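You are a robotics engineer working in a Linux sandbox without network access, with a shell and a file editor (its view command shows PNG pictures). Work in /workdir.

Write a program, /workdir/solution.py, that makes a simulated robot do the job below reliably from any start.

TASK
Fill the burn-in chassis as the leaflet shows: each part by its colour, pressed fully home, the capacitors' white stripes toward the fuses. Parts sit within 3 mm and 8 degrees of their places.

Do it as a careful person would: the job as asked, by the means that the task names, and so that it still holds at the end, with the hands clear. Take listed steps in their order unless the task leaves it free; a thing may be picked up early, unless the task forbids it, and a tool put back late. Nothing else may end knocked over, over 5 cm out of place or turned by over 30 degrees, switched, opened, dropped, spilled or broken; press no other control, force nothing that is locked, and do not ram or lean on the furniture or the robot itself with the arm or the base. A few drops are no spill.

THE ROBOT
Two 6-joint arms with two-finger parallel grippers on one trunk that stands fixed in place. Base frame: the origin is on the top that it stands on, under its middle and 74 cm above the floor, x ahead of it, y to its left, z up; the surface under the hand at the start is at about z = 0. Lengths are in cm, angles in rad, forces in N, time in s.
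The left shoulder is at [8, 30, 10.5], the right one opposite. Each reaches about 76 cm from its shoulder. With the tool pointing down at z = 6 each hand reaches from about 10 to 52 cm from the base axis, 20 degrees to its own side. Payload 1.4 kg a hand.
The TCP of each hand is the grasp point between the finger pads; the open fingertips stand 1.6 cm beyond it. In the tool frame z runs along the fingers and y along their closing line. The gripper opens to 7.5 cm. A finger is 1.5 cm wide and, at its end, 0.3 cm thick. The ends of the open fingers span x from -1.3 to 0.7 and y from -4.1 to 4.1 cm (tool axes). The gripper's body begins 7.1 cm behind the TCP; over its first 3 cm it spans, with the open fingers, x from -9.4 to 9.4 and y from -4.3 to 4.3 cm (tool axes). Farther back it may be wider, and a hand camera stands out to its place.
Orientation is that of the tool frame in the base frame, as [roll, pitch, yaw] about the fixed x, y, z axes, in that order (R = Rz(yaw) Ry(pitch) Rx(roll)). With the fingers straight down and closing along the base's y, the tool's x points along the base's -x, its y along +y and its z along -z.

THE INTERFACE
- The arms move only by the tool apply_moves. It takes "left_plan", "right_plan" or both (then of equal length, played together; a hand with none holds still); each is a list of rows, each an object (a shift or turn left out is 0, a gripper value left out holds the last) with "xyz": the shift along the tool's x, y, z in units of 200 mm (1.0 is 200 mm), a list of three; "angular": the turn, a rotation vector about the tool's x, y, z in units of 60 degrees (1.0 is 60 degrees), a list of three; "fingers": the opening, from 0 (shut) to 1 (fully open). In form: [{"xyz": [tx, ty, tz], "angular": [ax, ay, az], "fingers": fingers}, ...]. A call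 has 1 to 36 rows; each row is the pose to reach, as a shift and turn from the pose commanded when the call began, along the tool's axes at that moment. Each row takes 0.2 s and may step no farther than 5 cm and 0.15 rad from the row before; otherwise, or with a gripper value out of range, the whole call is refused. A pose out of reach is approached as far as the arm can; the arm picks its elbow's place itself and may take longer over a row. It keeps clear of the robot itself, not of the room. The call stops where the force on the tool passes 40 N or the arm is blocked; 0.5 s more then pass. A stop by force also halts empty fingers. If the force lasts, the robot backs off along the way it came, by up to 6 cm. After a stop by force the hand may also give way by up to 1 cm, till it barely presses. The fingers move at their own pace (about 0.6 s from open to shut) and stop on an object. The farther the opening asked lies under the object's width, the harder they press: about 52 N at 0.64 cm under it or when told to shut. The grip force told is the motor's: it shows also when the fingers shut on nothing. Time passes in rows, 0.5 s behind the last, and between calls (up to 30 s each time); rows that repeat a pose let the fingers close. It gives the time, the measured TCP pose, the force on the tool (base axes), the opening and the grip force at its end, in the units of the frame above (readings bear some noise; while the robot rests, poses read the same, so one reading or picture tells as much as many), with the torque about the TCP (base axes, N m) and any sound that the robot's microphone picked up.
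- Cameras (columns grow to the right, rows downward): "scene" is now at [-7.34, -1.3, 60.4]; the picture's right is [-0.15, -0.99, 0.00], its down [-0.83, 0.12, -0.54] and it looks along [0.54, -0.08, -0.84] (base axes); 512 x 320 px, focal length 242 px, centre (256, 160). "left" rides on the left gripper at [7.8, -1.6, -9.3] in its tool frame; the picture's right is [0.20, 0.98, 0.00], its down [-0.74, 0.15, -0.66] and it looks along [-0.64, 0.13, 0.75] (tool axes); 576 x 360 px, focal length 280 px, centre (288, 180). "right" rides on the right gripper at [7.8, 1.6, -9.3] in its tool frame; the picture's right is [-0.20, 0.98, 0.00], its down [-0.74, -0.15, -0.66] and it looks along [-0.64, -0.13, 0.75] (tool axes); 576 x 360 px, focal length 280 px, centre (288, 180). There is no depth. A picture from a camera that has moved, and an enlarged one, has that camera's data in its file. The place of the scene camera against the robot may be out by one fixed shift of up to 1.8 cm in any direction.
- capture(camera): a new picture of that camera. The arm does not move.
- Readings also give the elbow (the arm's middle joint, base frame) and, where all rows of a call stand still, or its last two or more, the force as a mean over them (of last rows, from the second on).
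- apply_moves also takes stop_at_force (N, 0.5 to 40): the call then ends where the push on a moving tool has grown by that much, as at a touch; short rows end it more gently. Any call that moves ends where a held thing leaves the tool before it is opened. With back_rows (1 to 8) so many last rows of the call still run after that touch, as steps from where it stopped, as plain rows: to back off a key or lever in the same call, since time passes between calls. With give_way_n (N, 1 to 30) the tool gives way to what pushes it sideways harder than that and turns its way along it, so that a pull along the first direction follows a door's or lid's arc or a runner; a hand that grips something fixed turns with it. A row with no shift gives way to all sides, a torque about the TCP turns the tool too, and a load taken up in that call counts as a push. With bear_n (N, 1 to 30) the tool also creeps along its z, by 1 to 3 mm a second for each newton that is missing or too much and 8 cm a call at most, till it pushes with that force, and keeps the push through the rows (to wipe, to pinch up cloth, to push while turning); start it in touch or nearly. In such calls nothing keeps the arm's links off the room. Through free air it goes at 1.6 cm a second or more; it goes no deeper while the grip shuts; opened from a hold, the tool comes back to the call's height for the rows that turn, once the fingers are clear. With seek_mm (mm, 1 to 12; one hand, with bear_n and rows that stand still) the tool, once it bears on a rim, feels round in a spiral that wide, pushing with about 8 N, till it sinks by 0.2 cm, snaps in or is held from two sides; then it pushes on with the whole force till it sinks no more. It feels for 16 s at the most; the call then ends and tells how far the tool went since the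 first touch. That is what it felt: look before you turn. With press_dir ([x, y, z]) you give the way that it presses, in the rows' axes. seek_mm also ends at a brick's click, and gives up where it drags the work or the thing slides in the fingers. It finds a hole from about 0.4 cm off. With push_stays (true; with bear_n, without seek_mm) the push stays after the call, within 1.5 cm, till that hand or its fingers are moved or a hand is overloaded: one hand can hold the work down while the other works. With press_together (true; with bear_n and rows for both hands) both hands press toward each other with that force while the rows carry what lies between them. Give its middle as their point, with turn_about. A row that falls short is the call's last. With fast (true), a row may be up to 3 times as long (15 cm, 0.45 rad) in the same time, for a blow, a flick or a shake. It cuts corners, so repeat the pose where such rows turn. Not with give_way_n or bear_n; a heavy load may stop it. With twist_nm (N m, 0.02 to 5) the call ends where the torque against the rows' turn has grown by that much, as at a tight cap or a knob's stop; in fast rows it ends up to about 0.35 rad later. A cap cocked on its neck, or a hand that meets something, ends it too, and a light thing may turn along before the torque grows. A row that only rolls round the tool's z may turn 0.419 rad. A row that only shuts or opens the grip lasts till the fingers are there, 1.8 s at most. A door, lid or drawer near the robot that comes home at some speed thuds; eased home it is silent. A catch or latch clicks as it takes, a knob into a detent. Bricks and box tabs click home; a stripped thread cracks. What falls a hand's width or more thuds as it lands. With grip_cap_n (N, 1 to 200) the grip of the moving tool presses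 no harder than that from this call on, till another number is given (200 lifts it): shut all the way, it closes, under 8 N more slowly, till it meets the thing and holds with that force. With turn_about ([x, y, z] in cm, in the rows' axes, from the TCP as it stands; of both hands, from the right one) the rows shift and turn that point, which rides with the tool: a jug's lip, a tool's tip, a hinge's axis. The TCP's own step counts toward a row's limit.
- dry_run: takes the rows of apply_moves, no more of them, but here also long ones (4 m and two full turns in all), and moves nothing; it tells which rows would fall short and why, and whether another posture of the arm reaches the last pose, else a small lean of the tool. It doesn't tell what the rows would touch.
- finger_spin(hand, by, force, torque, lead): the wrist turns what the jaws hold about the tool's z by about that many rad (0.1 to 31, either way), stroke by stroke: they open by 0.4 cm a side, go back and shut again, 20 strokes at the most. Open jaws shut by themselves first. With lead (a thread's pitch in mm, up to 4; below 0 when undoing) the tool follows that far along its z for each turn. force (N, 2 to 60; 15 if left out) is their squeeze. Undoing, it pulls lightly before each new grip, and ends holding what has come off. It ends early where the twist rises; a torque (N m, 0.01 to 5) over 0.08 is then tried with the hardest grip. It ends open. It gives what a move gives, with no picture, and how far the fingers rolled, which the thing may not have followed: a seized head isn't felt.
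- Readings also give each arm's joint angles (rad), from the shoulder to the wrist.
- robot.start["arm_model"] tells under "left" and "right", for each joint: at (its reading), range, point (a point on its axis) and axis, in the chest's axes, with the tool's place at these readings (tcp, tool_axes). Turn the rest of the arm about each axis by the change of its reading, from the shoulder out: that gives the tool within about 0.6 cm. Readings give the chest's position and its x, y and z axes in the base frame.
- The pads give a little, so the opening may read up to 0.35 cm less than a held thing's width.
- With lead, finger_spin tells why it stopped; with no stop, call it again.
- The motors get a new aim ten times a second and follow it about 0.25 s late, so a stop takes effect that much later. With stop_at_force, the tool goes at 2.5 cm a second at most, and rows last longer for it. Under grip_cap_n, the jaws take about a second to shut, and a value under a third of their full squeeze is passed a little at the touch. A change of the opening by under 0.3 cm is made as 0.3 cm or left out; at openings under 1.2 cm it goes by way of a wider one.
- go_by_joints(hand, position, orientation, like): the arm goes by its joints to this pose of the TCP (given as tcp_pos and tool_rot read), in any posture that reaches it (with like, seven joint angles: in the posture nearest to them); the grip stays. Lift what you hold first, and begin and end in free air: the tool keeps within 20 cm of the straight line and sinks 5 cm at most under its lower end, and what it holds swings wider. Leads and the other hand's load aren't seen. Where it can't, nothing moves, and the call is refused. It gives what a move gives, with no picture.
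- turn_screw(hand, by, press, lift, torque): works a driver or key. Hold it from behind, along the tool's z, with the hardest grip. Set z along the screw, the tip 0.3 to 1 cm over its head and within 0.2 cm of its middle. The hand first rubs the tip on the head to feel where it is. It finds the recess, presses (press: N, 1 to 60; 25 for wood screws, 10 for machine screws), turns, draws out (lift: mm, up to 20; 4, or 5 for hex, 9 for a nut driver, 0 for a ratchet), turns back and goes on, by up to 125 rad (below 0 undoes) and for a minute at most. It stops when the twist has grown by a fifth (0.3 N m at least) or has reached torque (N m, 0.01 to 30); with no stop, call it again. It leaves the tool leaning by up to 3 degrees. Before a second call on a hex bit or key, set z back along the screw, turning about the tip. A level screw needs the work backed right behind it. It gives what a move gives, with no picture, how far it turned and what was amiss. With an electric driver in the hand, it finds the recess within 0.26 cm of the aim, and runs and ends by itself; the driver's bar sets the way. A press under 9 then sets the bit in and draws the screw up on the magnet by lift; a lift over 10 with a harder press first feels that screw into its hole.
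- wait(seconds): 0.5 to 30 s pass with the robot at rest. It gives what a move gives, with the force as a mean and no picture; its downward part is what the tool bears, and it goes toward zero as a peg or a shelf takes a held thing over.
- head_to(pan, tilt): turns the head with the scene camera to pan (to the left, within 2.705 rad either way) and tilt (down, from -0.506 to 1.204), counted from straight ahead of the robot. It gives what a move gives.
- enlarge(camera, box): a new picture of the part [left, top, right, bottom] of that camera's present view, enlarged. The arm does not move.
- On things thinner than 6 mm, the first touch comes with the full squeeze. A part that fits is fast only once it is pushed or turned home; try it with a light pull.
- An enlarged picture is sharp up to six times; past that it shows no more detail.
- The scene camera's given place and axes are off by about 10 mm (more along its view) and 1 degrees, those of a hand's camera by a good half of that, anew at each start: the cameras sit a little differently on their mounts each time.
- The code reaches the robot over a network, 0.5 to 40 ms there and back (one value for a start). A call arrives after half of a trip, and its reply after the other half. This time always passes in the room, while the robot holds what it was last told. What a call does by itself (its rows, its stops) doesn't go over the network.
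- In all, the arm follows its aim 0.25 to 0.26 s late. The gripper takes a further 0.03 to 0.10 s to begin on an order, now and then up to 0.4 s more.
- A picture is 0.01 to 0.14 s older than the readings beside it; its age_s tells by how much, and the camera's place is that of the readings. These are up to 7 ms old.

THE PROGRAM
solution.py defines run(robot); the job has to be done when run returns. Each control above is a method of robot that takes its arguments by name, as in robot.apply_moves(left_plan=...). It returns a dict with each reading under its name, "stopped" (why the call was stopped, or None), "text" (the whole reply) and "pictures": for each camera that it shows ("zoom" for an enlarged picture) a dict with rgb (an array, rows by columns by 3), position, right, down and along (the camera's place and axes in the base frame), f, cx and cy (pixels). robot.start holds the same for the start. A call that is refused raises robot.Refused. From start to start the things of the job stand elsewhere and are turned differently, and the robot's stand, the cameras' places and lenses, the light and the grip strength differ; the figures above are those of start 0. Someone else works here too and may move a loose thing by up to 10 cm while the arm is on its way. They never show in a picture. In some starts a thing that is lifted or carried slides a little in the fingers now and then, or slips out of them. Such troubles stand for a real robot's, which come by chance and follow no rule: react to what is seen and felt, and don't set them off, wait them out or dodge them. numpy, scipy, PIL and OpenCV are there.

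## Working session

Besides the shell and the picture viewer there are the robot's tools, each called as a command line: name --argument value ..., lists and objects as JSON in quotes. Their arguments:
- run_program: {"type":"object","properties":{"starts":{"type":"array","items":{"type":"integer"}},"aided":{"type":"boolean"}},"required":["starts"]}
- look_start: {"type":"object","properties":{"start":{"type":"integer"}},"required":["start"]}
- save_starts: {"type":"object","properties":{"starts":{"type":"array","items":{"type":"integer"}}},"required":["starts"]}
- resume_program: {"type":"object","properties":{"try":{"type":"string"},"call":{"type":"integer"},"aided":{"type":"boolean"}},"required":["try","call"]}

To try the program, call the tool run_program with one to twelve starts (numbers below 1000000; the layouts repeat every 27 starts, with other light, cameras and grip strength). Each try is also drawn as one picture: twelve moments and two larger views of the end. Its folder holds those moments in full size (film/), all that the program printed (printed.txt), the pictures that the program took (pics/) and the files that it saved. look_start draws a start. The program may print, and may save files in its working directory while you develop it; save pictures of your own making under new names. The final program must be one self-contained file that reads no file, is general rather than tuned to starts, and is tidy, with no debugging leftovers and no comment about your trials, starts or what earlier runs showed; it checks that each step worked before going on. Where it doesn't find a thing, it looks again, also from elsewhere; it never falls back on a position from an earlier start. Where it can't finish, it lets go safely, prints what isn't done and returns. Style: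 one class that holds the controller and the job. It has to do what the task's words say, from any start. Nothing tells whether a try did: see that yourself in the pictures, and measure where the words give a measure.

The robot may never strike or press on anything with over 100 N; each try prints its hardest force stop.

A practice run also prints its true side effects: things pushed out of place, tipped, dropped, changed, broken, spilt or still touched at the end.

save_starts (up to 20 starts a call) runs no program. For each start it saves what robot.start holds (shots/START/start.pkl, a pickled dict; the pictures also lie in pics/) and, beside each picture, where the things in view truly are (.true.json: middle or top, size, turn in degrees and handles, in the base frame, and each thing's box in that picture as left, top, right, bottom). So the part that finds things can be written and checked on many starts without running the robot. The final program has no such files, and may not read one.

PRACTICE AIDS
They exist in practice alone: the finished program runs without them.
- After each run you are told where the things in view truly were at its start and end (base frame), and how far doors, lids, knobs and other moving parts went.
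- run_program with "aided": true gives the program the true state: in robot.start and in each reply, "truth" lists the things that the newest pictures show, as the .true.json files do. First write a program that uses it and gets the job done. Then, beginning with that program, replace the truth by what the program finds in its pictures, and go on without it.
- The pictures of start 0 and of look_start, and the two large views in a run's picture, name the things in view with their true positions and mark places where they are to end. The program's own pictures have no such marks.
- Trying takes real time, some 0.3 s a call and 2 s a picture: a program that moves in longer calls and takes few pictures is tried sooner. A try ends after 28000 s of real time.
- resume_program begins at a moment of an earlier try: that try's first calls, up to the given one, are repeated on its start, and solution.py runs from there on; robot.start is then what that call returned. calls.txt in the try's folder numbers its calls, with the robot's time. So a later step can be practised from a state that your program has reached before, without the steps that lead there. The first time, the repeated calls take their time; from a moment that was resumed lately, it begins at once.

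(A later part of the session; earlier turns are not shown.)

```bash
cd /workdir; wc -l src/*.py; cat src/70_job.py
```

```text
    18 src/00_head.py
   202 src/10_geom.py
   209 src/20_models.py
   108 src/25_hand.py
   370 src/30_vision.py
   134 src/35_find.py
   182 src/40_plan.py
   268 src/50_ctl.py
   230 src/55_cal.py
   268 src/60_plan.py
   472 src/70_job.py
     4 src/90_run.py
  2465 total

    # ------------------------------------------------------------ picking up and passing on

    def forget(self, part):
        self.loose = [other for other in self.loose if other is not part]

    def locate(self, arm, part):
        """Bring the record of a loose part up to date by the hand's camera."""
        place = part.pose[:3, 3]
        self.loose = [other for other in self.loose if other is part or other.colour != part.colour
                      or length(other.pose[:3, 3] - place) > 2]
        view = mask_off(self.look(arm, place, 2), self.things(part) + self.screens(arm))
        found = recognise([view, part.view], place, part.colour, self.supports(place, part), self.rng, part.pose)
        if (found is None or self.is_phantom(found)
                or length(found.pose[:3, 3] - place) > (2 if found.shape is part.shape else 1)):
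            self.forget(part)
            raise RuntimeError("a part is no longer where it was")
        vars(part).update(vars(found))

    def stand_off(self, arm, tool, back):
        """The angles that keep the tool so far back from a pose, or as far as the arm can."""
        angles, margins = self.solve(arm, tool @ shift(np.linspace(-back, -3, 8)[:, None] * EZ))
        return angles[np.argmax(margins > 0.03)]

    def close_on(self, arm, part, tool):
        """Slide the open fingers over a part, from just in front of it, and shut them."""
        self.glide(arm, tool, 0.6)
        self.steer(arm, tool, GRASP_TOLERANCE, 1)
        miss = gap(np.eye(4), invert(tool) @ self.tool(arm))[:3]
        grip = squared(part.shape, invert(self.tool(arm)) @ part.pose)
        if abs(miss[1]) > 0.6 or length(miss) > 1.0 or pad_areas(part.shape, grip) < LEAST_AREA:
            raise RuntimeError("the fingers did not get round the part")
        self.set_fingers(arm, 0)
        if abs(arm.width + PAD_GIVE - grip_widths(part.shape, grip)) > 0.4:
            raise RuntimeError("the fingers did not close on the part")
        return Record(**{**vars(part), "pose": grip})

    def grip_view(self, arm, view):
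        """A view of the held part, in the tool frame and with what may hide the part masked off."""
        tool = view.pose @ invert(arm.mount)
        fittings = [moved(body, invert(tool)) for body in self.fittings()]
        return mask_off(reframed(view, tool), finger_bodies(arm.width) + fittings)

    def check_grip(self, arm):
        """Look whether the part is between the fingers, and how it sits there."""
        part = arm.held
        view = self.look(arm, (self.tool(arm) @ part.pose)[:3, 3], 1.8)
        fit = fit_held(self.grip_view(arm, view), part, arm.width, self.rng)
        if fit.share < 0.45 or fit.shown < (0.08 if fit.share > 0.8 else 0.2):
            raise RuntimeError("the part is not seen in the fingers")
        part.pose = fit.pose

    def lift(self, arm):
        """Raise the held part straight up. One that sticks is pulled ever harder, then steadily till it creeps out.

        The chassis would come along with a hard pull, so a part on it gets only light ones.
        """
        start = self.tool(arm)
        harder = [(16, 2)] if self.on_chassis(start @ arm.held.pose) else [(24, 2)] + [(32, 30)] * 16
        self.glide(arm, shift(2.5 * EZ) @ start, 0.5)
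        for force, rows in [(8, 2), (16, 2)] + harder:
            if self.tool(arm)[2, 3] - start[2, 3] > 1.1 + force / 30:
                return
            self.press(arm, arm.held.pose[:3, 3], -force, rows=rows)
        arm.held = None
        raise RuntimeError("the part is stuck")

    def pick(self, plan):
        """Look at the part from close by, take hold of it and lift it."""
        arm, part = plan.arm, plan.part
        kind, tight = (part.shape, part.colour), plan.tight
        self.park(self.other(arm))
        for _ in range(3):
            looked = plan.tool
            self.travel(arm, self.stand_off(arm, looked, entry(part.shape, plan.grip) + 3), plan.opening + 1)
            self.locate(arm, part)
            plan = self.plan_pick([arm], [part], plan.socket, looked)
            if plan is None or plan.tight > tight or part.shape is not kind[0] or part.colour != kind[1]:
                raise RuntimeError("the part does not lie as it seemed to")
            if length(gap(looked, plan.tool) * (1, 1, 1, 4, 4, 4)) < 2.5:
                break
        else:
            raise RuntimeError("the part looks different from each side")
        self.set_fingers(arm, plan.opening)
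        before = plan.tool @ shift(-(entry(part.shape, plan.grip) + 0.5) * EZ)
        self.glide(arm, before)
        self.steer(arm, before, GRASP_TOLERANCE)
        bodies = self.things(part) + self.screens(arm)
        if not still_there(mask_off(self.look(arm, part.pose[:3, 3], 1.6), bodies), part):
            self.forget(part)
            raise RuntimeError("a part is no longer where it was")
        arm.held = self.close_on(arm, part, plan.tool)
        arm.held.tries = 0
        self.forget(part)
        self.lift(arm)
        self.check_grip(arm)
        if pad_areas(part.shape, arm.held.pose) < LEAST_AREA:
            self.glide(arm, plan.tool, 0.5)
            self.release(arm, -4 * plan.tool[:3, 2])
            raise RuntimeError("the grip on the part is too weak")

    def push(self, plan):
        """Push a part that lies too close to something into the open, and look where it has got to."""
        arm, part = plan.arm, plan.part
        self.park(self.other(arm))
        self.travel(arm, self.solve(arm, shift(6 * EZ) @ plan.tool)[0], 0)
        self.locate(arm, part)
        plan = self.plan_push([arm], [part])
        if plan is None:
            raise RuntimeError("the part does not lie as it seemed to")
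        self.travel(arm, self.solve(arm, shift(4.5 * EZ) @ plan.tool)[0], plan.opening)
        self.glide(arm, plan.tool, 0.5)
        self.steer(arm, plan.tool, GRASP_TOLERANCE, 1)
        if length(gap(plan.tool, self.tool(arm))[:3]) > 0.6:
            raise RuntimeError("the fingers did not get behind the part")
        self.forget(part)
        self.glide(arm, shift(plan.way) @ plan.tool, 0.4)
        self.glide(arm, shift(5 * EZ - unit(plan.way)) @ self.tool(arm))
        self.survey()

    def find_offered(self, taker):
        """The pose of the part in the other hand, set right by this hand's camera if that sees it well."""
        giver = self.other(taker)
        part, pose = giver.held, self.tool(giver) @ giver.held.pose
        hands = [moved(body, self.tool(arm)) for arm in self.arms for body in hand_bodies(arm.width, [])]
        fit = fit_offered(mask_off(self.look(taker, pose[:3, 3], 1.8), hands), part, pose, self.rng)
        if fit.matched < 15 or fit.share < 0.5:
            return pose
        part.votes = part.votes + fit.votes
        return fit.pose

    def hand_over(self, giver, costs):
        """Pass the part to the other hand, by the cheapest of its grips that can be had."""
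        taker, shape = self.other(giver), giver.held.shape
        self.park(taker)
        holding, grip = self.plan_meeting(giver, costs)
        self.travel(giver, holding)
        self.check_grip(giver)
        if hand_room(shape, giver.held.pose[None], grip[None])[0, 0] < 0.1:
            raise RuntimeError("the part has slid in the fingers")
        pose = self.tool(giver) @ giver.held.pose
        self.travel(taker, self.stand_off(taker, pose @ invert(grip), 7), grip_widths(shape, grip) + 1.0)
        pose = self.find_offered(taker)
        before = pose @ invert(grip) @ shift(-(entry(shape, grip) + 0.4) * EZ)
        self.glide(taker, before)
        self.steer(taker, before, GRASP_TOLERANCE)
        offered = Record(**{**vars(giver.held), "pose": pose})
        taker.held, giver.held = self.close_on(taker, offered, pose @ invert(grip)), None
        self.release(giver, -self.tool(giver)[:3, 2] * BACK_OFF)
        self.check_grip(taker)
        self.park(giver)

    def release(self, arm, way):
        """Open the fingers a little and take them away."""
        arm.held = None
        self.relax(arm)
        self.set_fingers(arm, arm.width + 0.8)
        self.glide(arm, shift(way) @ self.tool(arm), 0.7)

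    def put_down(self, arm):
        """Lay the held part down on a free place."""
        self.park(self.other(arm))
        tool = self.plan_rest(arm)
        self.travel(arm, self.solve(arm, shift(3 * EZ) @ tool)[0])
        self.glide(arm, tool, 0.5)
        self.release(arm, 4 * EZ)

    # ------------------------------------------------------------ seating

    def sight_chassis(self, arm):
        """A view from a hand over the chassis, set in its true place by the sockets."""
        view = self.look(arm)
        if not self.align(arm, view):
            raise RuntimeError("the sockets are not seen")
        return view

    def sight_pins(self, arm, bias):
        """The true pose of the tool, and that of the pins' tips in its frame."""
        view, part = self.sight_chassis(arm), arm.held
        fit = refine_held(self.grip_view(arm, view), part, part.pose)
        if fit.share < 0.6 or apart(part.shape, fit.pose, part.pose) > 0.2:
            self.check_grip(arm)
        else:
            part.pose = fit.pose
        return view.pose @ invert(arm.mount), shift(bias) @ part.pose @ shift(part.shape.tips.mean(0))

    def sinking(self, arm, angles, tips, depth):
        """The step of the shoulder alone that takes the pins so far down."""
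        rate = np.diff((self.tool(arm, angles + np.outer((0, 0.01), SHOULDER)) @ tips)[:, 2, 3]) / 0.01
        return -depth / rate * SHOULDER

    def line_up(self, arm, touch, bias):
        """Hold the pins over their holes, so that lowering the arm from its shoulder takes their tips to this pose."""
        pins = arm.held.shape.tips * (1, 1, 0)
        for allowed in np.linspace(0.05, 0.12, 7):
            tool, tips = self.sight_pins(arm, bias)
            drift = self.tool(arm) @ invert(tool)
            height = (tool @ tips)[2, 3] - SOCKET_TOP
            landing = invert(drift) @ self.tool(arm, arm.angles + self.sinking(arm, arm.angles, tips, height)) @ tips
            miss = length((carry(landing, pins) - carry(touch, pins))[:, :2]).max()
            askew = length(gap(landing, touch)[3:]) > 0.7 * allowed and allowed < 0.09
            if miss < allowed and height < HOVER + 0.5 and not askew:
                break
            angles, margin = self.solve(arm, drift @ touch @ invert(tips))
            if margin < -0.03:
                raise RuntimeError("the socket is out of reach with this grip")
            goal = self.tool(arm, angles - self.sinking(arm, angles, tips, HOVER)) @ tips
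            step = self.best_step(arm, tips, goal, SEAT_TOLERANCE, 0.1 if askew else 1)
            if abs(step).max() < 0.002:
                break
            self.drive(arm, np.linspace(arm.angles, arm.angles + step, 4)[1:])
            self.relax(arm)
        return tips, height

    def sink(self, arm, tips, depth, rows):
        """Lower the pins by so much, from the shoulder alone."""
        step = self.sinking(arm, arm.angles, tips, depth)
        self.drive(arm, np.linspace(arm.angles, arm.angles + step, rows + 1)[1:])

    def try_pins(self, arm, tips, bias, force):
        """Press the pins down; gives how deep they are then seen to be in the socket."""
        self.press(arm, tips[:3, 3], force)
        tool, tips = self.sight_pins(arm, bias)
        return SOCKET_TOP - (tool @ tips)[2, 3]

    def enter(self, arm, socket):
        """Get the pins into their holes, trying a little to each side if need be."""
        bias, across = np.zeros(3), self.tool(arm)[:3, 1] * (1, 1, 0)
        for aside in np.array(FEELERS) @ [np.cross(across, EZ), across]:
            touch = shift(aside) @ self.home(socket) @ shift(arm.held.shape.half[2] * EZ)
            tips, height = self.line_up(arm, touch, bias)
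            self.sink(arm, tips, height + 0.7, 8)
            for force in ENTERING_FORCES:
                depth = self.try_pins(arm, tips, bias, force)
                if depth > 0.3:
                    return
                low = self.tool(arm)[2, 3]
                self.sink(arm, tips, -HOVER, 3)
                self.relax(arm)
                if self.tool(arm)[2, 3] > low + HOVER / 3:
                    break  # else the holes may be holding the pins back
            # The pins stood on the socket, which tells how far they are from the camera.
            sight = tips[:3, 3] - arm.mount[:3, 3]
            bias = (bias + sight * depth / (self.tool(arm)[2, :3] @ sight)).clip(-0.25, 0.25)
        raise RuntimeError("the pins do not find their holes")

    def seat(self, arm, socket):
        """Push the held part into the socket and let go of it."""
        part, kind = arm.held, KINDS[arm.held.shape.name]
        self.park(self.other(arm))
        for height in (2.0, 0.4):
            costs = self.direct_costs(arm, part, part.pose[None], socket)[:, 0]
            if costs.min() >= NEVER:
                raise RuntimeError("the part cannot be seated with this grip")
            part.pose = part.pose @ twins(part.shape)[costs.argmin()]
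            tool = shift((kind.pin + HOVER + height) * EZ) @ self.home(socket) @ invert(part.pose)
            self.travel(arm, self.solve(arm, tool)[0])
            if height > 1:
                self.sight_chassis(arm)
                self.check_grip(arm)
        self.anchor(arm)
        self.enter(arm, socket)
        self.press(arm, carry(part.pose, part.shape.tips).mean(0), *SEATING_FORCES)
        part.tries, self.placed[socket] = 0, part
        lowest = carry(self.tool(arm), finger_points(arm.width))[:, 2].min()
        self.release(arm, (SOCKET_TOP + 2 * kind.half[2] + kind.pin + 0.4 - lowest) * EZ)

    def inspect(self, arm, socket):
        """Look how the part stands in the socket; gives the hand's true pose."""
        view, part = self.sight_chassis(arm), self.placed[socket]
        tool = view.pose @ invert(arm.mount)
        view = mask_off(view, self.fittings(part) + [moved(body, tool) for body in finger_bodies(arm.width)])
        pose = fit_seated(view, part, self.home(socket))
        if pose is None:
            if part.tries > 1:
                del self.placed[socket]
            raise RuntimeError("the part does not stand in its socket")
        part.view, part.pose = view, pose
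        return tool

    def press_top(self, plan, socket, tool):
        """Press on the top of the part in the socket, toward the side that stands higher.

        The farther it has to go, the less hard: should it give at once, the hand follows with a blow.
        """
        arm, part = plan.arm, self.placed[socket]
        higher = (part.pose[2, :3] / 0.07).clip(-1, 1) * 0.55 * part.shape.half * (1, 1, 0)
        goal = self.tool(arm) @ invert(tool) @ self.home(socket) @ shift(higher) @ invert(plan.grip)
        over = shift((proudness(part) + 0.4) * EZ) @ goal
        self.glide(arm, over, 0.5)
        self.steer(arm, over, GRASP_TOLERANCE)
        self.glide(arm, shift(-0.2 * EZ) @ goal, 0.25)
        self.press(arm, plan.point, *np.minimum(PRESSING_FORCES, 47 - 19 * min(proudness(part), 1.7)))
        self.glide(arm, shift(1.5 * EZ) @ goal, 0.5)

    def press_home(self, socket):
        """Press the part in the socket home with the shut fingertips, and look whether it is.

        One that had far to go may have jammed at a slant, so it is done only after a look from another side.
        """
        part = self.placed[socket]
        plan = min((self.plan_press(arm, socket) for arm in self.arms), key=lambda plan: plan.cost)
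        arm, part.tries = plan.arm, part.tries + 1
        if plan.cost >= NEVER:
            raise RuntimeError("no hand can press on the part")
        self.park(self.other(arm))
        self.travel(arm, plan.raised, 0)
        tool = self.inspect(arm, socket)
        doubtful = proudness(part) > 0.45 and part.tries < 3
        for allowed in (0.24, 0.3):
            self.press_top(plan, socket, tool)
            tool = self.inspect(arm, socket)
            if proudness(part) < allowed:
                return doubtful or self.done.add(socket)
        if part.tries > 2:
            self.loose.append(self.placed.pop(socket))
        raise RuntimeError("the part does not go home")

    # ------------------------------------------------------------ the job

    def deliver(self, arm, socket):
        """Pass the held part from hand to hand until it can be seated, ever less choosily, and seat it."""
        for passes in range(5):
            part, grip = arm.held, arm.held.pose[None]
            onward = self.indirect_costs(arm, part, grip, socket)[0]
            if self.direct_costs(arm, part, grip, socket).min() < min(onward.min() + 0.7 * passes, NEVER):
                return self.seat(arm, socket)
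            if onward.min() >= NEVER:
                break
            self.hand_over(arm, onward + max(passes + part.tries - 1, 0) * self.rng.random(len(onward)))
            arm = self.other(arm)
        self.put_down(arm)
        raise RuntimeError("no grip was found that seats the part")

    def on_chassis(self, pose):
        return (abs((invert(self.chassis) @ pose)[:2, 3]) < CHASSIS_HALF).all()

    def choose(self, socket):
        """Plan to pick up a part for the socket, or to push one clear; every third try goes the other way."""
        spares = [part for part in self.loose if self.belongs(part, socket)]
        strays = [part for part in spares if self.on_chassis(part.pose) and self.visits(part) < 3]
        plan = self.plan_pick(self.arms, strays, socket) or self.plan_pick(self.arms, spares, socket)
        if plan is None:
            return self.plan_push(self.arms, spares)
        if plan.tight != (self.visits(plan.part) % 3 == 2):
            return self.plan_push(self.arms, [plan.part]) or plan
        return plan

    def search(self, socket):
        """Plan how to get at a part for the socket; where that fails, look again, from ever more places."""
        stops = [None, None] + [part.pose[:3, 3] for part in self.loose if part.colour == self.wanted[socket]]
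        for i, place in enumerate(stops + list(TOUR)):
            if i == 1:
                self.survey()
            if place is not None:
                self.look_closer(place)
            if socket in self.placed:
                return None
            if plan := self.choose(socket):
                return plan
        self.setbacks[socket] += 3
        raise RuntimeError(f"no part for {socket} is found within reach")

    def look_closer(self, place):
        """Look at a place on the table with a hand's camera."""
        self.loose = [part for part in self.loose if length(part.pose[:3, 3] - place) > 1]
        for arm in sorted(self.arms, key=lambda arm: arm.side * place[1]):
            self.park(self.other(arm))
            sights = self.sights(arm, place, 18, 28, 3.5)
            if len(sights):
                eyes = (self.tool(arm, sights) @ arm.mount)[:, :3, 3]
                hidden = hidden_share(self.things(), eyes, place + drum(1.5, [0.3], 6))
                self.travel(arm, sights[np.argmin(length(sights - arm.angles) + 5 * hidden)])
                return self.collect(arm, self.look(arm))

    def back_off(self, arm):
        """Get a hand into free air: parked if it is empty, else where its camera sees the part well."""
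        def cramped():
            return self.headroom(arm, arm.angles[None], self.obstacles(arm), arm.width)[0] < 1.5

        if arm.width < 0.6:
            arm.held = None
        if arm.held is None:
            if arm.opening < 0.5:
                self.set_fingers(arm, arm.width + 1.0)
            for _ in range(2):
                if cramped():
                    self.glide(arm, self.tool(arm) @ shift(-3.5 * EZ), 0.5)
            return self.park(arm)
        if cramped():
            self.lift(arm)
        sights = self.sights(arm, np.array([-12, -10 * arm.side, 0]), 22, 30, 3)
        if len(sights):
            self.travel(arm, sights[np.argmin(length(sights - arm.angles))])

    def attempt(self, step, *arguments):
        """Take a step; gives whether it went without a setback."""
        try:
            step(*arguments)
        except (RuntimeError, self.robot.Refused) as setback:
            print("Setback:", setback)
            return False
        return True

    def holder(self):
        return next((arm for arm in self.arms if arm.held), None)

    def recover(self):
        """After a setback, free both hands, and look round unless the part is still held."""
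        for arm in sorted(self.arms, key=lambda arm: arm.held is not None):
            self.attempt(self.back_off, arm)
        if self.holder() is None:
            self.attempt(self.survey)

    def advance(self, socket):
        """Do what comes next for the socket: fetch a part, bring the one that is held, or press it home."""
        if arm := self.holder():
            arm.held.tries += 1
            if arm.held.tries > 3 or socket in self.placed or not self.belongs(arm.held, socket):
                self.put_down(arm)
                return self.survey()
            self.check_grip(arm)
        elif socket not in self.placed and (plan := self.search(socket)):
            self.visited.append(plan.part.pose[:3, 3])
            self.setbacks[socket] += plan.step == self.push
            plan.step(plan)
        if self.holder():
            self.deliver(self.holder(), socket)
        if socket in self.placed:
            self.press_home(socket)

    def next_socket(self):
        """The socket to work on: one of the first step that is not done, or None."""
        left = [socket for socket in SOCKETS if socket not in self.done and self.setbacks[socket] < PATIENCE]
        arm = self.holder()
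        return min(left, default=None, key=lambda socket: (
            list(KINDS).index(SOCKETS[socket][0]), not (arm and self.belongs(arm.held, socket)),
            (socket in self.placed) == bool(arm), self.setbacks[socket] // 4))

    def fill(self):
        """Fill the sockets in the order of the leaflet's steps."""
        while (socket := self.next_socket()) is not None:
            if not self.attempt(self.advance, socket):
                self.setbacks[socket] += 1
                self.recover()

    def prepare(self):
        """Find the chassis, the leaflet and the parts, and learn where the hands truly are."""
        for arm in self.arms:
            self.anchor(arm)
        for arm in self.arms:
            self.park(arm)
        self.find_chassis()
        self.read_leaflet()
        self.survey()
        for arm in self.arms:
            self.find_mount(arm)
            self.calibrate(arm)
            self.park(arm)

    def work(self):
        """Do the job, look it over, and leave with the hands empty and clear."""
        if self.attempt(self.prepare):
            self.fill()
            self.attempt(self.survey)
            self.fill()
        for arm in self.arms:
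            if arm.held:
                self.attempt(self.put_down, arm)
            self.attempt(self.park, arm)
        missing = [socket for socket in SOCKETS if socket not in self.done]
        print("Not done: " + ", ".join(missing) if missing else "All parts are home.")
```

```bash
cd /workdir; cat src/55_cal.py
```

```text
    # ------------------------------------------------------------ cameras and calibration

    def camera(self, eye):
        return eye.pose if eye is self.head else self.tool(eye) @ eye.mount

    def look(self, eye, target=None, zoom=1.0):
        """A view from the head or a hand, enlarged around the target if there is one."""
        if target is None:
            return make_view(self.robot.capture(camera=eye.name)["pictures"][eye.name], self.camera(eye), eye.gains)
        size = np.array(eye.lens["rgb"].shape[1::-1])
        local = carry(invert(self.camera(eye)), [target])[0]
        pixel = (eye.lens["cx"], eye.lens["cy"]) + eye.lens["f"] * local[:2] / max(local[2], 1)
        corner = np.clip(pixel - size / zoom / 2, 0, size - size / zoom)
        reply = self.robot.enlarge(camera=eye.name, box=np.r_[corner, corner + size / zoom].tolist())
        return make_view(reply["pictures"]["zoom"], self.camera(eye), eye.gains)

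    def arm_bodies(self):
        return [body for arm in self.arms for body in self.hand(arm) + self.limbs(arm)]

    def screens(self, eye):
        """The robot's bodies that can hide things from this camera."""
        if eye is self.head:
            return self.arm_bodies()
        own = finger_bodies(eye.width) + (part_bodies(eye.held) if eye.held else [])
        other = self.other(eye)
        return [moved(body, self.tool(eye)) for body in own] + self.hand(other) + self.limbs(other)

    def sights(self, arm, target, near, far, room):
        """Angles at which the hand's camera looks at the target, with so much room around the arm."""
        back = unit(self.rng.normal(size=(900, 3)) * (0.5, 0.5, 0.2) + EZ)
        right = unit(np.cross(back, self.rng.normal(size=back.shape)))
        cameras = rigid(np.stack([right, np.cross(right, back), -back], -1),
                        target + back * self.rng.uniform(near, far, (len(back), 1)))
        angles, margins = self.solve(arm, cameras @ invert(arm.mount))
        angles = angles[margins > 0.1][:150]
        return angles[self.headroom(arm, angles, self.obstacles(arm)) > room] if len(angles) else angles

    def set_errors(self, errors):
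        """Apply errors of the robot's stand and of each arm's joints, base and tool to the model.

        Whatever the offsets of the joints, the tool is where it is read to be in the first posture.
        """
        errors = errors * ERROR_SIZES
        for arm, (offsets, base, tip) in zip(self.arms, errors[6:].reshape(2, 3, 6)):
            arm.offsets, arm.tip = offsets, nudge(np.eye(4), tip)
            arm.drift = (arm.chain.tool - forward(arm.chain, offsets)[0])[:3, 3]
            arm.base = nudge(np.eye(4), errors[:6]) @ self.stand @ nudge(np.eye(4), base)

    def learn(self, arm, camera):
        """Refit the model of the arms, given that this hand's camera is now at this pose."""
        def misses(errors):
            self.set_errors(errors)
            found = [errors]
            for arm in self.arms:
                if arm.sightings:
                    angles, poses = map(np.array, zip(*arm.sightings))
                    miss = gap(poses, self.tool(arm, angles)) / (0.06, 0.06, 0.06, 0.004, 0.004, 0.004)
                    found.append((miss / (1 + (miss / 3) ** 2) ** 0.25).ravel())
            return np.concatenate(found)

        arm.sightings = [(angles, pose) for angles, pose in arm.sightings if length(angles - arm.angles) > 0.1]
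        arm.sightings.append((arm.angles, camera @ invert(arm.mount)))
        self.errors = least_squares(misses, self.errors, max_nfev=12).x
        self.set_errors(self.errors)

    def find_mount(self, arm):
        """Find where the camera sits on the hand, by the fingertips open and shut."""
        x, y, yaw = self.rng.uniform((10, 8, 0), (24, 24, 1.6), (150, 3)).T
        tools = arm.base @ rigid(about(EZ, arm.side * yaw) @ DOWN, np.c_[x, -arm.side * y, np.full(len(x), 11)])
        angles, margins = self.solve(arm, tools)
        camera, bodies = arm.mount[:3, 3], self.obstacles(arm)
        sight = APEX + np.outer((-4, 0, 4), EY) - camera
        behind = carry(tools, np.concatenate([camera + far * sight for far in np.linspace(1, 2, 8)]))
        plain = distance(bodies[len(GROUND):], behind, 4).min(1)
        merits = plain + np.minimum(self.headroom(arm, angles, bodies), 4) * 2 + 10 * np.minimum(margins, 0.15)
        for i in np.argsort(-merits)[:8]:
            self.travel(arm, angles[i])
            views, widths = [], []
            for opening in (0, OPEN):
                self.play(arm, [arm.aim] * 6, opening)
                views.append(self.look(arm, carry(self.tool(arm), [APEX])[0], 2.2))
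                widths.append(arm.width)
            mount = fit_mount(views, widths[1], arm.mount)
            if mount is not None:
                arm.mount = mount
                return
        raise RuntimeError(f"the {arm.name} camera does not show the fingertips")

    def calibrate(self, arm):
        """Look at the chassis from many postures, to learn where the arm truly is."""
        colours = []
        for _ in range(14):
            known = len(arm.sightings)
            if known == 7:
                arm.gains = BOARD_COLOUR / np.median(np.concatenate(colours), 0)
                return
            target = np.array([0, -3 * arm.side, PANEL_TOP]) + self.rng.normal(size=3) * (1.5, 2, 0)
            sights = self.sights(arm, target, 19, 34, 5.5 if known < 2 else 3.5)
            if not len(sights):
                continue
            novelty = [length((sights - angles) * (2, 1.5, 1.5, 1, 1, 0.6)) for angles, _ in arm.sightings]
            merit = (np.min(novelty, 0) if known else 0) - 0.3 * length(sights - arm.angles)
            self.travel(arm, sights[np.argmax(merit)])
            view = mask_off(self.look(arm), self.screens(arm))
            fit = fit_chassis(view, self.rng, 2.0 if known < 2 else 0.8)
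            if fit:
                view.pose = fit.camera
                self.learn(arm, fit.camera)
                colours.append(board_colours(mask_off(view, self.things() + self.screens(arm))))
        raise RuntimeError(f"the {arm.name} camera does not show the chassis")

    # ------------------------------------------------------------ finding things

    def turn_head(self, pan, tilt):
        """Turn the head; gives its view in the base frame."""
        self.read(self.robot.head_to(pan=float(pan), tilt=float(tilt)))
        picture = self.robot.capture(camera="scene")["pictures"]["scene"]
        self.head.pose = camera_pose(picture)
        return make_view(picture, self.head.pose, self.head.gains)

    def find_chassis(self):
        """Find the chassis, turn the head to it and set the world frame on it."""
        for pan, tilt in product((-0.25, 0.35, -0.85), (0.95, 0.65)):
            for guess in chassis_guesses(self.turn_head(pan, tilt)):
                ahead = guess[:3, 3] - self.head.pose[:3, 3]
                whole = self.turn_head(np.arctan2(ahead[1], ahead[0]), np.arctan2(-ahead[2], length(ahead[:2])))
                view = self.look(self.head, guess[:3, 3] + PANEL_TOP * EZ, 3.5)
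                ways = reframed(view, guess), reframed(view, guess @ HALF_TURN)
                fits = [fit for fit in (fit_chassis(way, self.rng, 1.0) for way in ways) if fit]
                if fits:
                    self.head.pose = whole.pose = max(fits, key=lambda fit: fit.matched).camera
                    self.chassis, self.stand = np.eye(4), invert(levelled(view.pose @ invert(self.head.pose)))
                    self.set_errors(self.errors)
                    self.meetings = self.stand @ rigid(Rotation.random(6000, random_state=self.rng).as_matrix(),
                                                       self.rng.uniform(*MEETING_ZONE, (6000, 3)))
                    colours = board_colours(mask_off(whole, self.things() + self.arm_bodies()))
                    self.head.gains = BOARD_COLOUR / np.median(colours, 0)
                    return
        raise RuntimeError("the chassis was not found")

    def read_leaflet(self):
        """Find the leaflet and read from it which colour goes into each socket."""
        for y, zoom in product((-15, 5, -35, 25), (3, 2)):
            for _, sheet in leaflet_panels(self.look(self.head, (20, y, 6), zoom)):
                view = self.look(self.head, sheet[:3, 3] + np.mean(PANEL_LEVELS) * EZ, 6)
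                for quad, sheet in leaflet_panels(view):
                    self.wanted = read_panel(view, quad) or {}
                    if self.wanted:
                        self.leaflet, self.printed = [solid(carry(sheet, LEAFLET))], [solid(carry(sheet, PRINTED))]
                        return
        raise RuntimeError("the leaflet could not be read")

    def align(self, eye, view):
        """Set a view in its true place by the sockets, and note if the chassis has moved; False if they don't show."""
        masked = mask_off(view, self.fittings() + self.loose_bodies() + self.screens(eye))
        guesses = [(self.chassis, doubt) for doubt in (0.3, 0.8, 2.0)]
        if eye is self.head:
            guesses += [(guess if guess[0, 0] > 0 else guess @ HALF_TURN, 1.0) for guess in chassis_guesses(view)]
        best = None
        for guess, doubt in guesses:
            fit = fit_chassis(reframed(masked, guess), self.rng, doubt)
            if fit and (best is None or fit.matched > 1.1 * best.matched):
                best = fit
            if best and best.share > 0.68:
                break
        if best is None:
            return False
        chassis = levelled(view.pose @ invert(best.camera))
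        if length(gap(self.chassis, chassis) * (1, 1, 1, 12, 12, 12)) > 0.3:
            self.chassis = chassis
        view.pose = self.chassis @ best.camera
        return True

    def supports(self, place, without=None):
        """The bodies near a place on which a part could rest."""
        return [body for body in self.things(without) if distance([body], place[None], 6)[0] < 6]

    def belongs(self, part, socket):
        return (part.shape.name, part.colour) == (SOCKETS[socket][0], self.wanted[socket])

    def is_phantom(self, part):
        """Whether what was taken for a loose part is one that already stands in a socket."""
        return clearance(part.shape, part.pose, self.seated()) < -0.35

    def register(self, part):
        """Note a part that has been found: as placed if it stands in a socket that it belongs in."""
        for socket in SOCKETS:
            home = self.home(socket)
            raised = shift(np.clip(part.pose[2, 3] - home[2, 3], 0, KINDS[part.shape.name].pin) * EZ) @ home
            if socket not in self.placed and self.belongs(part, socket) and apart(part.shape, part.pose, raised) < 0.6:
                self.placed[socket] = part
                return
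        self.loose.append(part)

    def collect(self, eye, view):
        """Bring the list of loose parts up to date with a view."""
        screens = self.screens(eye)
        self.loose = [part for part in self.loose if still_there(mask_off(view, self.things(part) + screens), part)]
        older, tried = list(self.loose), np.zeros((0, 3))
        while len(tried) < 20:
            spots = coloured_spots(view, self.printed + self.seated() + self.loose_bodies() + screens)
            spot = next((spot for spot in spots if (length(tried - spot.place) > 1).all()), None)
            if spot is None:
                break
            beside = [length(part.pose[:3, 3] - spot.place) < 3 and lookalikes(part.colour) == lookalikes(spot.colour)
                      for part in older]
            if any(beside):  # the colour shows past the outline of a known part, which is then fitted anew
                self.forget(older.pop(np.argmax(beside)))
                continue
            tried = np.r_[tried, [spot.place]]
            close = mask_off(self.look(eye, spot.place, 6 if eye is self.head else 2.2), self.things() + screens)
            close.depth[depth_map(close, self.loose_bodies()) < FAR] = 0
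            part = recognise([close], spot.place, spot.colour, self.supports(spot.place), self.rng)
            if part and not self.is_phantom(part):
                part.view, part.tries = close, 0
                self.register(part)

    def survey(self):
        """With the arms out of the way, look at the chassis and over the whole table with the head."""
        for arm in self.arms:
            self.park(arm)
        view = self.look(self.head, self.chassis[:3, 3] + PANEL_TOP * EZ, 3.5)
        self.align(self.head, view)
        for socket, part in self.placed.items():
            part.pose = self.home(socket)
            if not still_there(mask_off(view, self.things(part) + self.arm_bodies()), part):
                self.done.discard(socket)
        for x, y in ((6, 0), (4, 27), (4, -27), (-18, 22), (-18, -22)):
            self.collect(self.head, self.look(self.head, (x, y, 0), 2))
```

```bash
cd /workdir; cat src/50_ctl.py; cat src/90_run.py
```

```text
class ChassisFiller:
    """The controller of both arms and the job. A setback is raised as a RuntimeError."""

    def __init__(self, robot):
        self.robot = robot
        self.rng = np.random.default_rng(1)
        start = robot.start
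        chest = rigid(np.array(start["chest axes"]).T, start["chest position"])
        self.head = Record(name="scene", pose=None, gains=np.ones(3), lens=start["pictures"]["scene"])
        self.arms = []
        for name, side in (("left", -1), ("right", 1)):
            self.arms.append(Record(
                name=name, side=side, chain=make_chain(start["arm_model"][name], chest), gains=np.ones(3),
                lens=start["pictures"][name], sense=np.zeros(6), opening=OPEN, held=None, sightings=[]))
        self.read(start)
        for arm in self.arms:
            arm.mount = invert(forward(arm.chain, arm.q)[0]) @ camera_pose(arm.lens)
            arm.rest = inverse(arm.chain, PARKING[arm.name])[0]
        self.stand = np.eye(4)
        self.errors = np.zeros(len(ERROR_SIZES))
        self.set_errors(self.errors)
        self.chassis = None
        self.leaflet, self.printed = [], []
        self.wanted = {}  # the colour for each socket
        self.loose = []
        self.visited = []  # each place to which a hand has been sent for a part
        self.placed = {}  # the part in each socket
        self.done = set()  # the sockets whose parts are home
        self.setbacks = dict.fromkeys(SOCKETS, 0)
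        self.tables = {}
        self.meetings = None

    def other(self, arm):
        return self.arms[arm is self.arms[0]]

    # ------------------------------------------------------------ joint control

    def read(self, reply):
        """Take in the readings of a reply."""
        for arm in self.arms:
            spin = Rotation.from_euler("xyz", reply[arm.name + "_tool_rot"]).as_matrix()
            arm.q = inverse(arm.chain, rigid(spin, reply[arm.name + "_tcp_pos"]))[0]
            arm.angles = arm.q - PLAY * arm.sense
            arm.width = reply[arm.name + "_width"]
            arm.force = np.array(reply[arm.name + "_wrist_force"])

    def anchor(self, arm):
        """Command the pose that the arm is in, so that later rows start from a known pose."""
        arm.aim = np.clip(arm.q, arm.chain.low + 0.01, arm.chain.high - 0.01)
        pose = forward(arm.chain, arm.aim)[0]
        try:
            self.read(self.robot.go_by_joints(
                hand=arm.name, position=pose[:3, 3].tolist(),
                orientation=Rotation.from_matrix(pose[:3, :3]).as_euler("xyz").tolist()))
            arm.adrift = False
        except self.robot.Refused:
            arm.aim, arm.adrift = arm.q, True

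    def play(self, arm, aims, opening=None, **options):
        """Send the joints through these aims; a move that is cut short is a setback."""
        path = [arm.aim]
        for aim in np.clip(aims, arm.chain.low + 0.005, arm.chain.high - 0.005):
            poses = forward(arm.chain, np.linspace(path[-1], aim, 9))[0]
            steps = gap(poses[:-1], poses[1:])
            rows = 8 * max(length(steps[:, :3]).max() / 4.6, length(steps[:, 3:]).max() / 0.14)
            path += list(np.linspace(path[-1], aim, int(rows) + 2)[1:])
        while len(path) > 1:
            poses = forward(arm.chain, np.array(path[:37]))[0]
            steps = gap(np.eye(4), invert(poses[0]) @ poses[1:])
            steps = steps[np.maximum.accumulate(length(steps[:, 3:])) < 2.9]  # under half a turn a call
            plan = [{"xyz": (step[:3] / 20).tolist(), "angular": (step[3:] * 3 / np.pi).tolist()} for step in steps]
            if opening is not None:
                arm.opening = min(opening, OPEN)
                plan[0]["fingers"] = arm.opening / OPEN
            reply = self.robot.apply_moves(**{arm.name + "_plan": plan}, **options)
            self.read(reply)
            path = path[len(plan):]
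            arm.aim = path[0]
            if reply["stopped"] or "out of reach" in reply["text"] or "would meet" in reply["text"]:
                for each in self.arms:  # a stop changes the commanded pose of both hands
                    self.anchor(each)
                raise RuntimeError(reply["stopped"] or "the arm fell short")

    def drive(self, arm, path, opening=None):
        """Take the links along a path of angles, each aim leading by what friction holds back."""
        aims, aim, reached = [], arm.aim, arm.angles
        for angles in path:
            moving = abs(angles - reached) > 0.001
            arm.sense = np.where(moving, np.sign(angles - reached), arm.sense)
            reached = np.where(moving, angles, reached)
            aim = np.where(moving, angles + arm.sense * (friction_lag(arm.chain, angles) + PLAY), aim)
            aims.append(aim)
        self.play(arm, aims + [aim], opening)

    def relax(self, arm):
        """Aim each joint at where it is, so that it does not creep on."""
        self.play(arm, [arm.q])

    def set_fingers(self, arm, opening):
        self.play(arm, [arm.aim], opening)

    def tool(self, arm, angles=None):
        """The tool's pose in the world, now or at the given angles."""
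        angles = arm.angles if angles is None else angles
        return arm.base @ drifted(arm.chain, forward(arm.chain, angles + arm.offsets)[0], arm.drift) @ arm.tip

    def posture(self, arm, poses):
        """The true angles for tool poses in the world, and how far these are from a limit."""
        angles, spare = inverse(arm.chain, invert(arm.base) @ poses @ invert(arm.tip))
        return angles, np.minimum(leeway(arm.chain, angles), spare / 19)

    def solve(self, arm, poses):
        """The angles to be read at tool poses in the world, and how far these or the true ones are from a limit."""
        angles, margins = self.posture(arm, poses)
        near = margins > -0.2
        read, spare = inverse(arm.chain, drifted(arm.chain, invert(arm.base) @ poses[near] @ invert(arm.tip), -arm.drift))
        angles[near], margins = read - arm.offsets, np.array(margins)
        margins[near] = np.min([margins[near], leeway(arm.chain, angles[near]), spare / 19], 0)
        return angles, margins

    def glide(self, arm, goal, step=1.0):
        """Take the tool straight toward a pose, so many cm a row, as far as the arm reaches."""
        start = self.tool(arm)
        way = gap(start, goal)
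        count = int(max(length(way[:3]), length(way[3:]) * 12) / step) + 1
        angles, margins = self.solve(arm, nudge(start, np.arange(1, count + 1)[:, None] / count * way))
        within = np.flatnonzero(margins > -0.05)
        if not len(within):
            raise RuntimeError("the pose is out of reach")
        self.drive(arm, angles[:within[-1] + 1])

    def press(self, arm, point, *forces, rows=2):
        """Push a point of the tool straight down with each of the forces for so many rows, then ease off."""
        try:
            for force in forces:
                spot = carry(forward(arm.chain, arm.q)[0], [point])[0]
                aim = arm.q - force * jacobian(arm.chain, arm.q, spot)[2] / STIFFNESS
                self.play(arm, np.r_[np.linspace(arm.aim, aim, 6)[1:], [aim] * rows])
            self.relax(arm)
        except RuntimeError:
            pass  # the robot has eased off by itself; what the push did is looked at next

    def best_step(self, arm, grip, goal, tolerance, caution=1):
        """The step of the joints that most surely takes what rides at the grip to the goal.

        Each joint that moves adds its scatter, so with caution a small step is left to the finest joints.
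        """
        pose = self.tool(arm) @ grip
        rates = gap(pose, self.tool(arm, arm.angles + 1e-4 * np.eye(6)) @ grip).T * 1e4 / tolerance[:, None]
        error = gap(pose, goal) / tolerance
        choices = grid(*[(0, 1)] * 6)
        steps = np.linalg.pinv(rates * choices[:, None], 1e-6) @ error
        misses = length(steps @ rates.T - error) ** 2 + caution * choices @ (length(rates.T) * SCATTER) ** 2
        ends = arm.angles + steps
        allowed = (((ends > arm.chain.low + 0.02) & (ends < arm.chain.high - 0.02)) | (choices == 0)).all(1)
        return steps[np.argmin(misses + 1e6 * ~(allowed & (abs(steps).max(1) < 0.3)))]

    def steer(self, arm, goal, tolerance, tries=2):
        """Bring the tool to a nearby pose, within the tolerance of each coordinate if it can."""
        for _ in range(tries):
            if length(gap(self.tool(arm), goal) / tolerance) < 1.5:
                break
            step = self.best_step(arm, np.eye(4), goal, tolerance)
            if step.any():
                self.drive(arm, np.linspace(arm.angles, arm.angles + step, 3)[1:])

    # ------------------------------------------------------------ what stands where, and routes through it

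    def hand(self, arm, angles=None):
        """The bodies of the gripper and of what it holds, now or at the given angles."""
        bodies = hand_bodies(arm.width, [arm.side]) + (part_bodies(arm.held) if arm.held else [])
        return [moved(body, self.tool(arm, angles)) for body in bodies]

    def limb_lines(self, arm, tools):
        """Points along each link of the arm, with its tool at these poses."""
        return carry(arm.base, limb_points(arm.chain, self.posture(arm, tools)[0]))

    def limbs(self, arm, angles=None):
        return [limb_body(line) for line in self.limb_lines(arm, self.tool(arm, angles))]

    def frame(self, arm):
        """What stands still around the robot itself."""
        return [moved(body, arm.base) for body in (TRUNK, AISLE)]

    def home(self, socket):
        return self.chassis @ home_pose(socket)

    def loose_bodies(self, without=None):
        return [body for part in self.loose if part is not without for body in part_bodies(part)]

    def seated(self, without=None):
        """The bodies of the parts in their sockets."""
        return [moved(part.shape.body, self.home(socket))
                for socket, part in self.placed.items() if part is not without]

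    def fittings(self, without=None):
        return self.leaflet + self.seated(without)

    def furniture(self):
        """What stands on the kit board, besides the parts."""
        return HOLDER_BODIES + [moved(body, self.chassis) for body in CHASSIS_BODIES]

    def things(self, without=None):
        """The table and all that is on it, if need be without one part."""
        if self.chassis is None:
            return []
        return GROUND + self.furniture() + self.fittings(without) + self.loose_bodies(without)

    def obstacles(self, arm):
        other = self.other(arm)
        return self.things() + self.frame(arm) + self.hand(other) + self.limbs(other)

    def room_among(self, arm, angles, bodies, width):
        """How far the arm, with what it holds, is from the bodies at each of these angles."""
        points = [finger_points(width), bulk_points([arm.side])]
        points += [body.points for body in part_bodies(arm.held)] if arm.held else []
        tools = self.tool(arm, angles)
        hand = distance(bodies, carry(tools, np.concatenate(points)), 6.0).min(-1)
        return np.minimum(hand, distance(bodies, self.limb_lines(arm, tools)[:, 1:], 6.0 + LIMB).min((1, 2)) - LIMB)

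    def headroom(self, arm, angles, bodies, width=OPEN):
        """How far the arm is from the bodies, and its hand from the arm itself, at each of these angles."""
        return np.minimum(self.room_among(arm, angles, bodies, width), own_room(arm.chain, angles))

    def route(self, arm, goal, width):
        """Angles to pass through, so that the arm gets to the goal clear of everything."""
        bodies, start, up = self.obstacles(arm), arm.angles, -SHOULDER
        routes = [[start + a * up, goal + b * up] for a, b in product((0, 0.12, 0.25, 0.45), repeat=2)]
        routes += [[start + 0.15 * up, (start + goal) / 2 + 0.3 * up + detour, goal + 0.15 * up]
                   for detour in self.rng.normal(size=(30, 6)) * (0.25, 0.25, 0.3, 0.4, 0.3, 0.3)]
        routes = [np.clip([start, *vias, goal], arm.chain.low + 0.02, arm.chain.high - 0.02) for vias in routes]
        best, least = None, np.inf
        for vias in sorted(routes, key=lambda vias: (abs(np.diff(vias, axis=0)) @ (3, 3, 2, 1, 1, 1)).sum()):
            angles = np.concatenate([np.linspace(a, b, int(abs(b - a) @ (30, 30, 20, 12, 10, 6) / 1.5) + 2)
                                     for a, b in zip(vias, vias[1:])])
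            room = self.headroom(arm, angles, bodies, width)
            poses = self.tool(arm, angles)
            gone = np.cumsum(np.r_[0, length(gap(poses[:-1], poses[1:]) * (1, 1, 1, 8, 8, 8))])
            needed = np.minimum(room[0] + 0.2 * gone, room[-1] + 0.2 * (gone[-1] - gone)).clip(max=2.8)
            if (needed - room).max() < least:
                best, least = vias, (needed - room).max()
            if least < 0.3:
                break
        if least > 2:
            raise RuntimeError("there is no clear way")
        return best[1:]

    def travel(self, arm, goal, opening=None):
        """Take the arm to these angles through free air, slowing down at the end so as not to overshoot."""
        *vias, goal = self.route(arm, goal, max(arm.width, opening or 0))
        vias = [via for via in vias for _ in range(2) if (via != goal).any()]
        last = vias[-1] if vias else arm.angles
        way = length(gap(self.tool(arm, last), self.tool(arm, goal)) * (1, 1, 1, 12, 12, 12))
        easing = [goal + (last - goal) * left / way for left in (4.5, 2.2, 0.8) if left < way]
        self.drive(arm, [*vias, *easing, goal], opening)
        if arm.adrift:
            self.anchor(arm)

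    def park(self, arm):
        if abs(arm.rest - arm.angles).max() > 0.05:
            self.travel(arm, arm.rest)

    def parked(self, arm):
        """The bodies of an arm once it is parked."""
        foot = moved(solid(drum(7.5, (0, 20), centre=arm.chain.points[0, :2])), arm.base)
        return self.hand(arm, arm.rest) + self.limbs(arm, arm.rest) + [foot]


def run(robot):
    ChassisFiller(robot).work()
```

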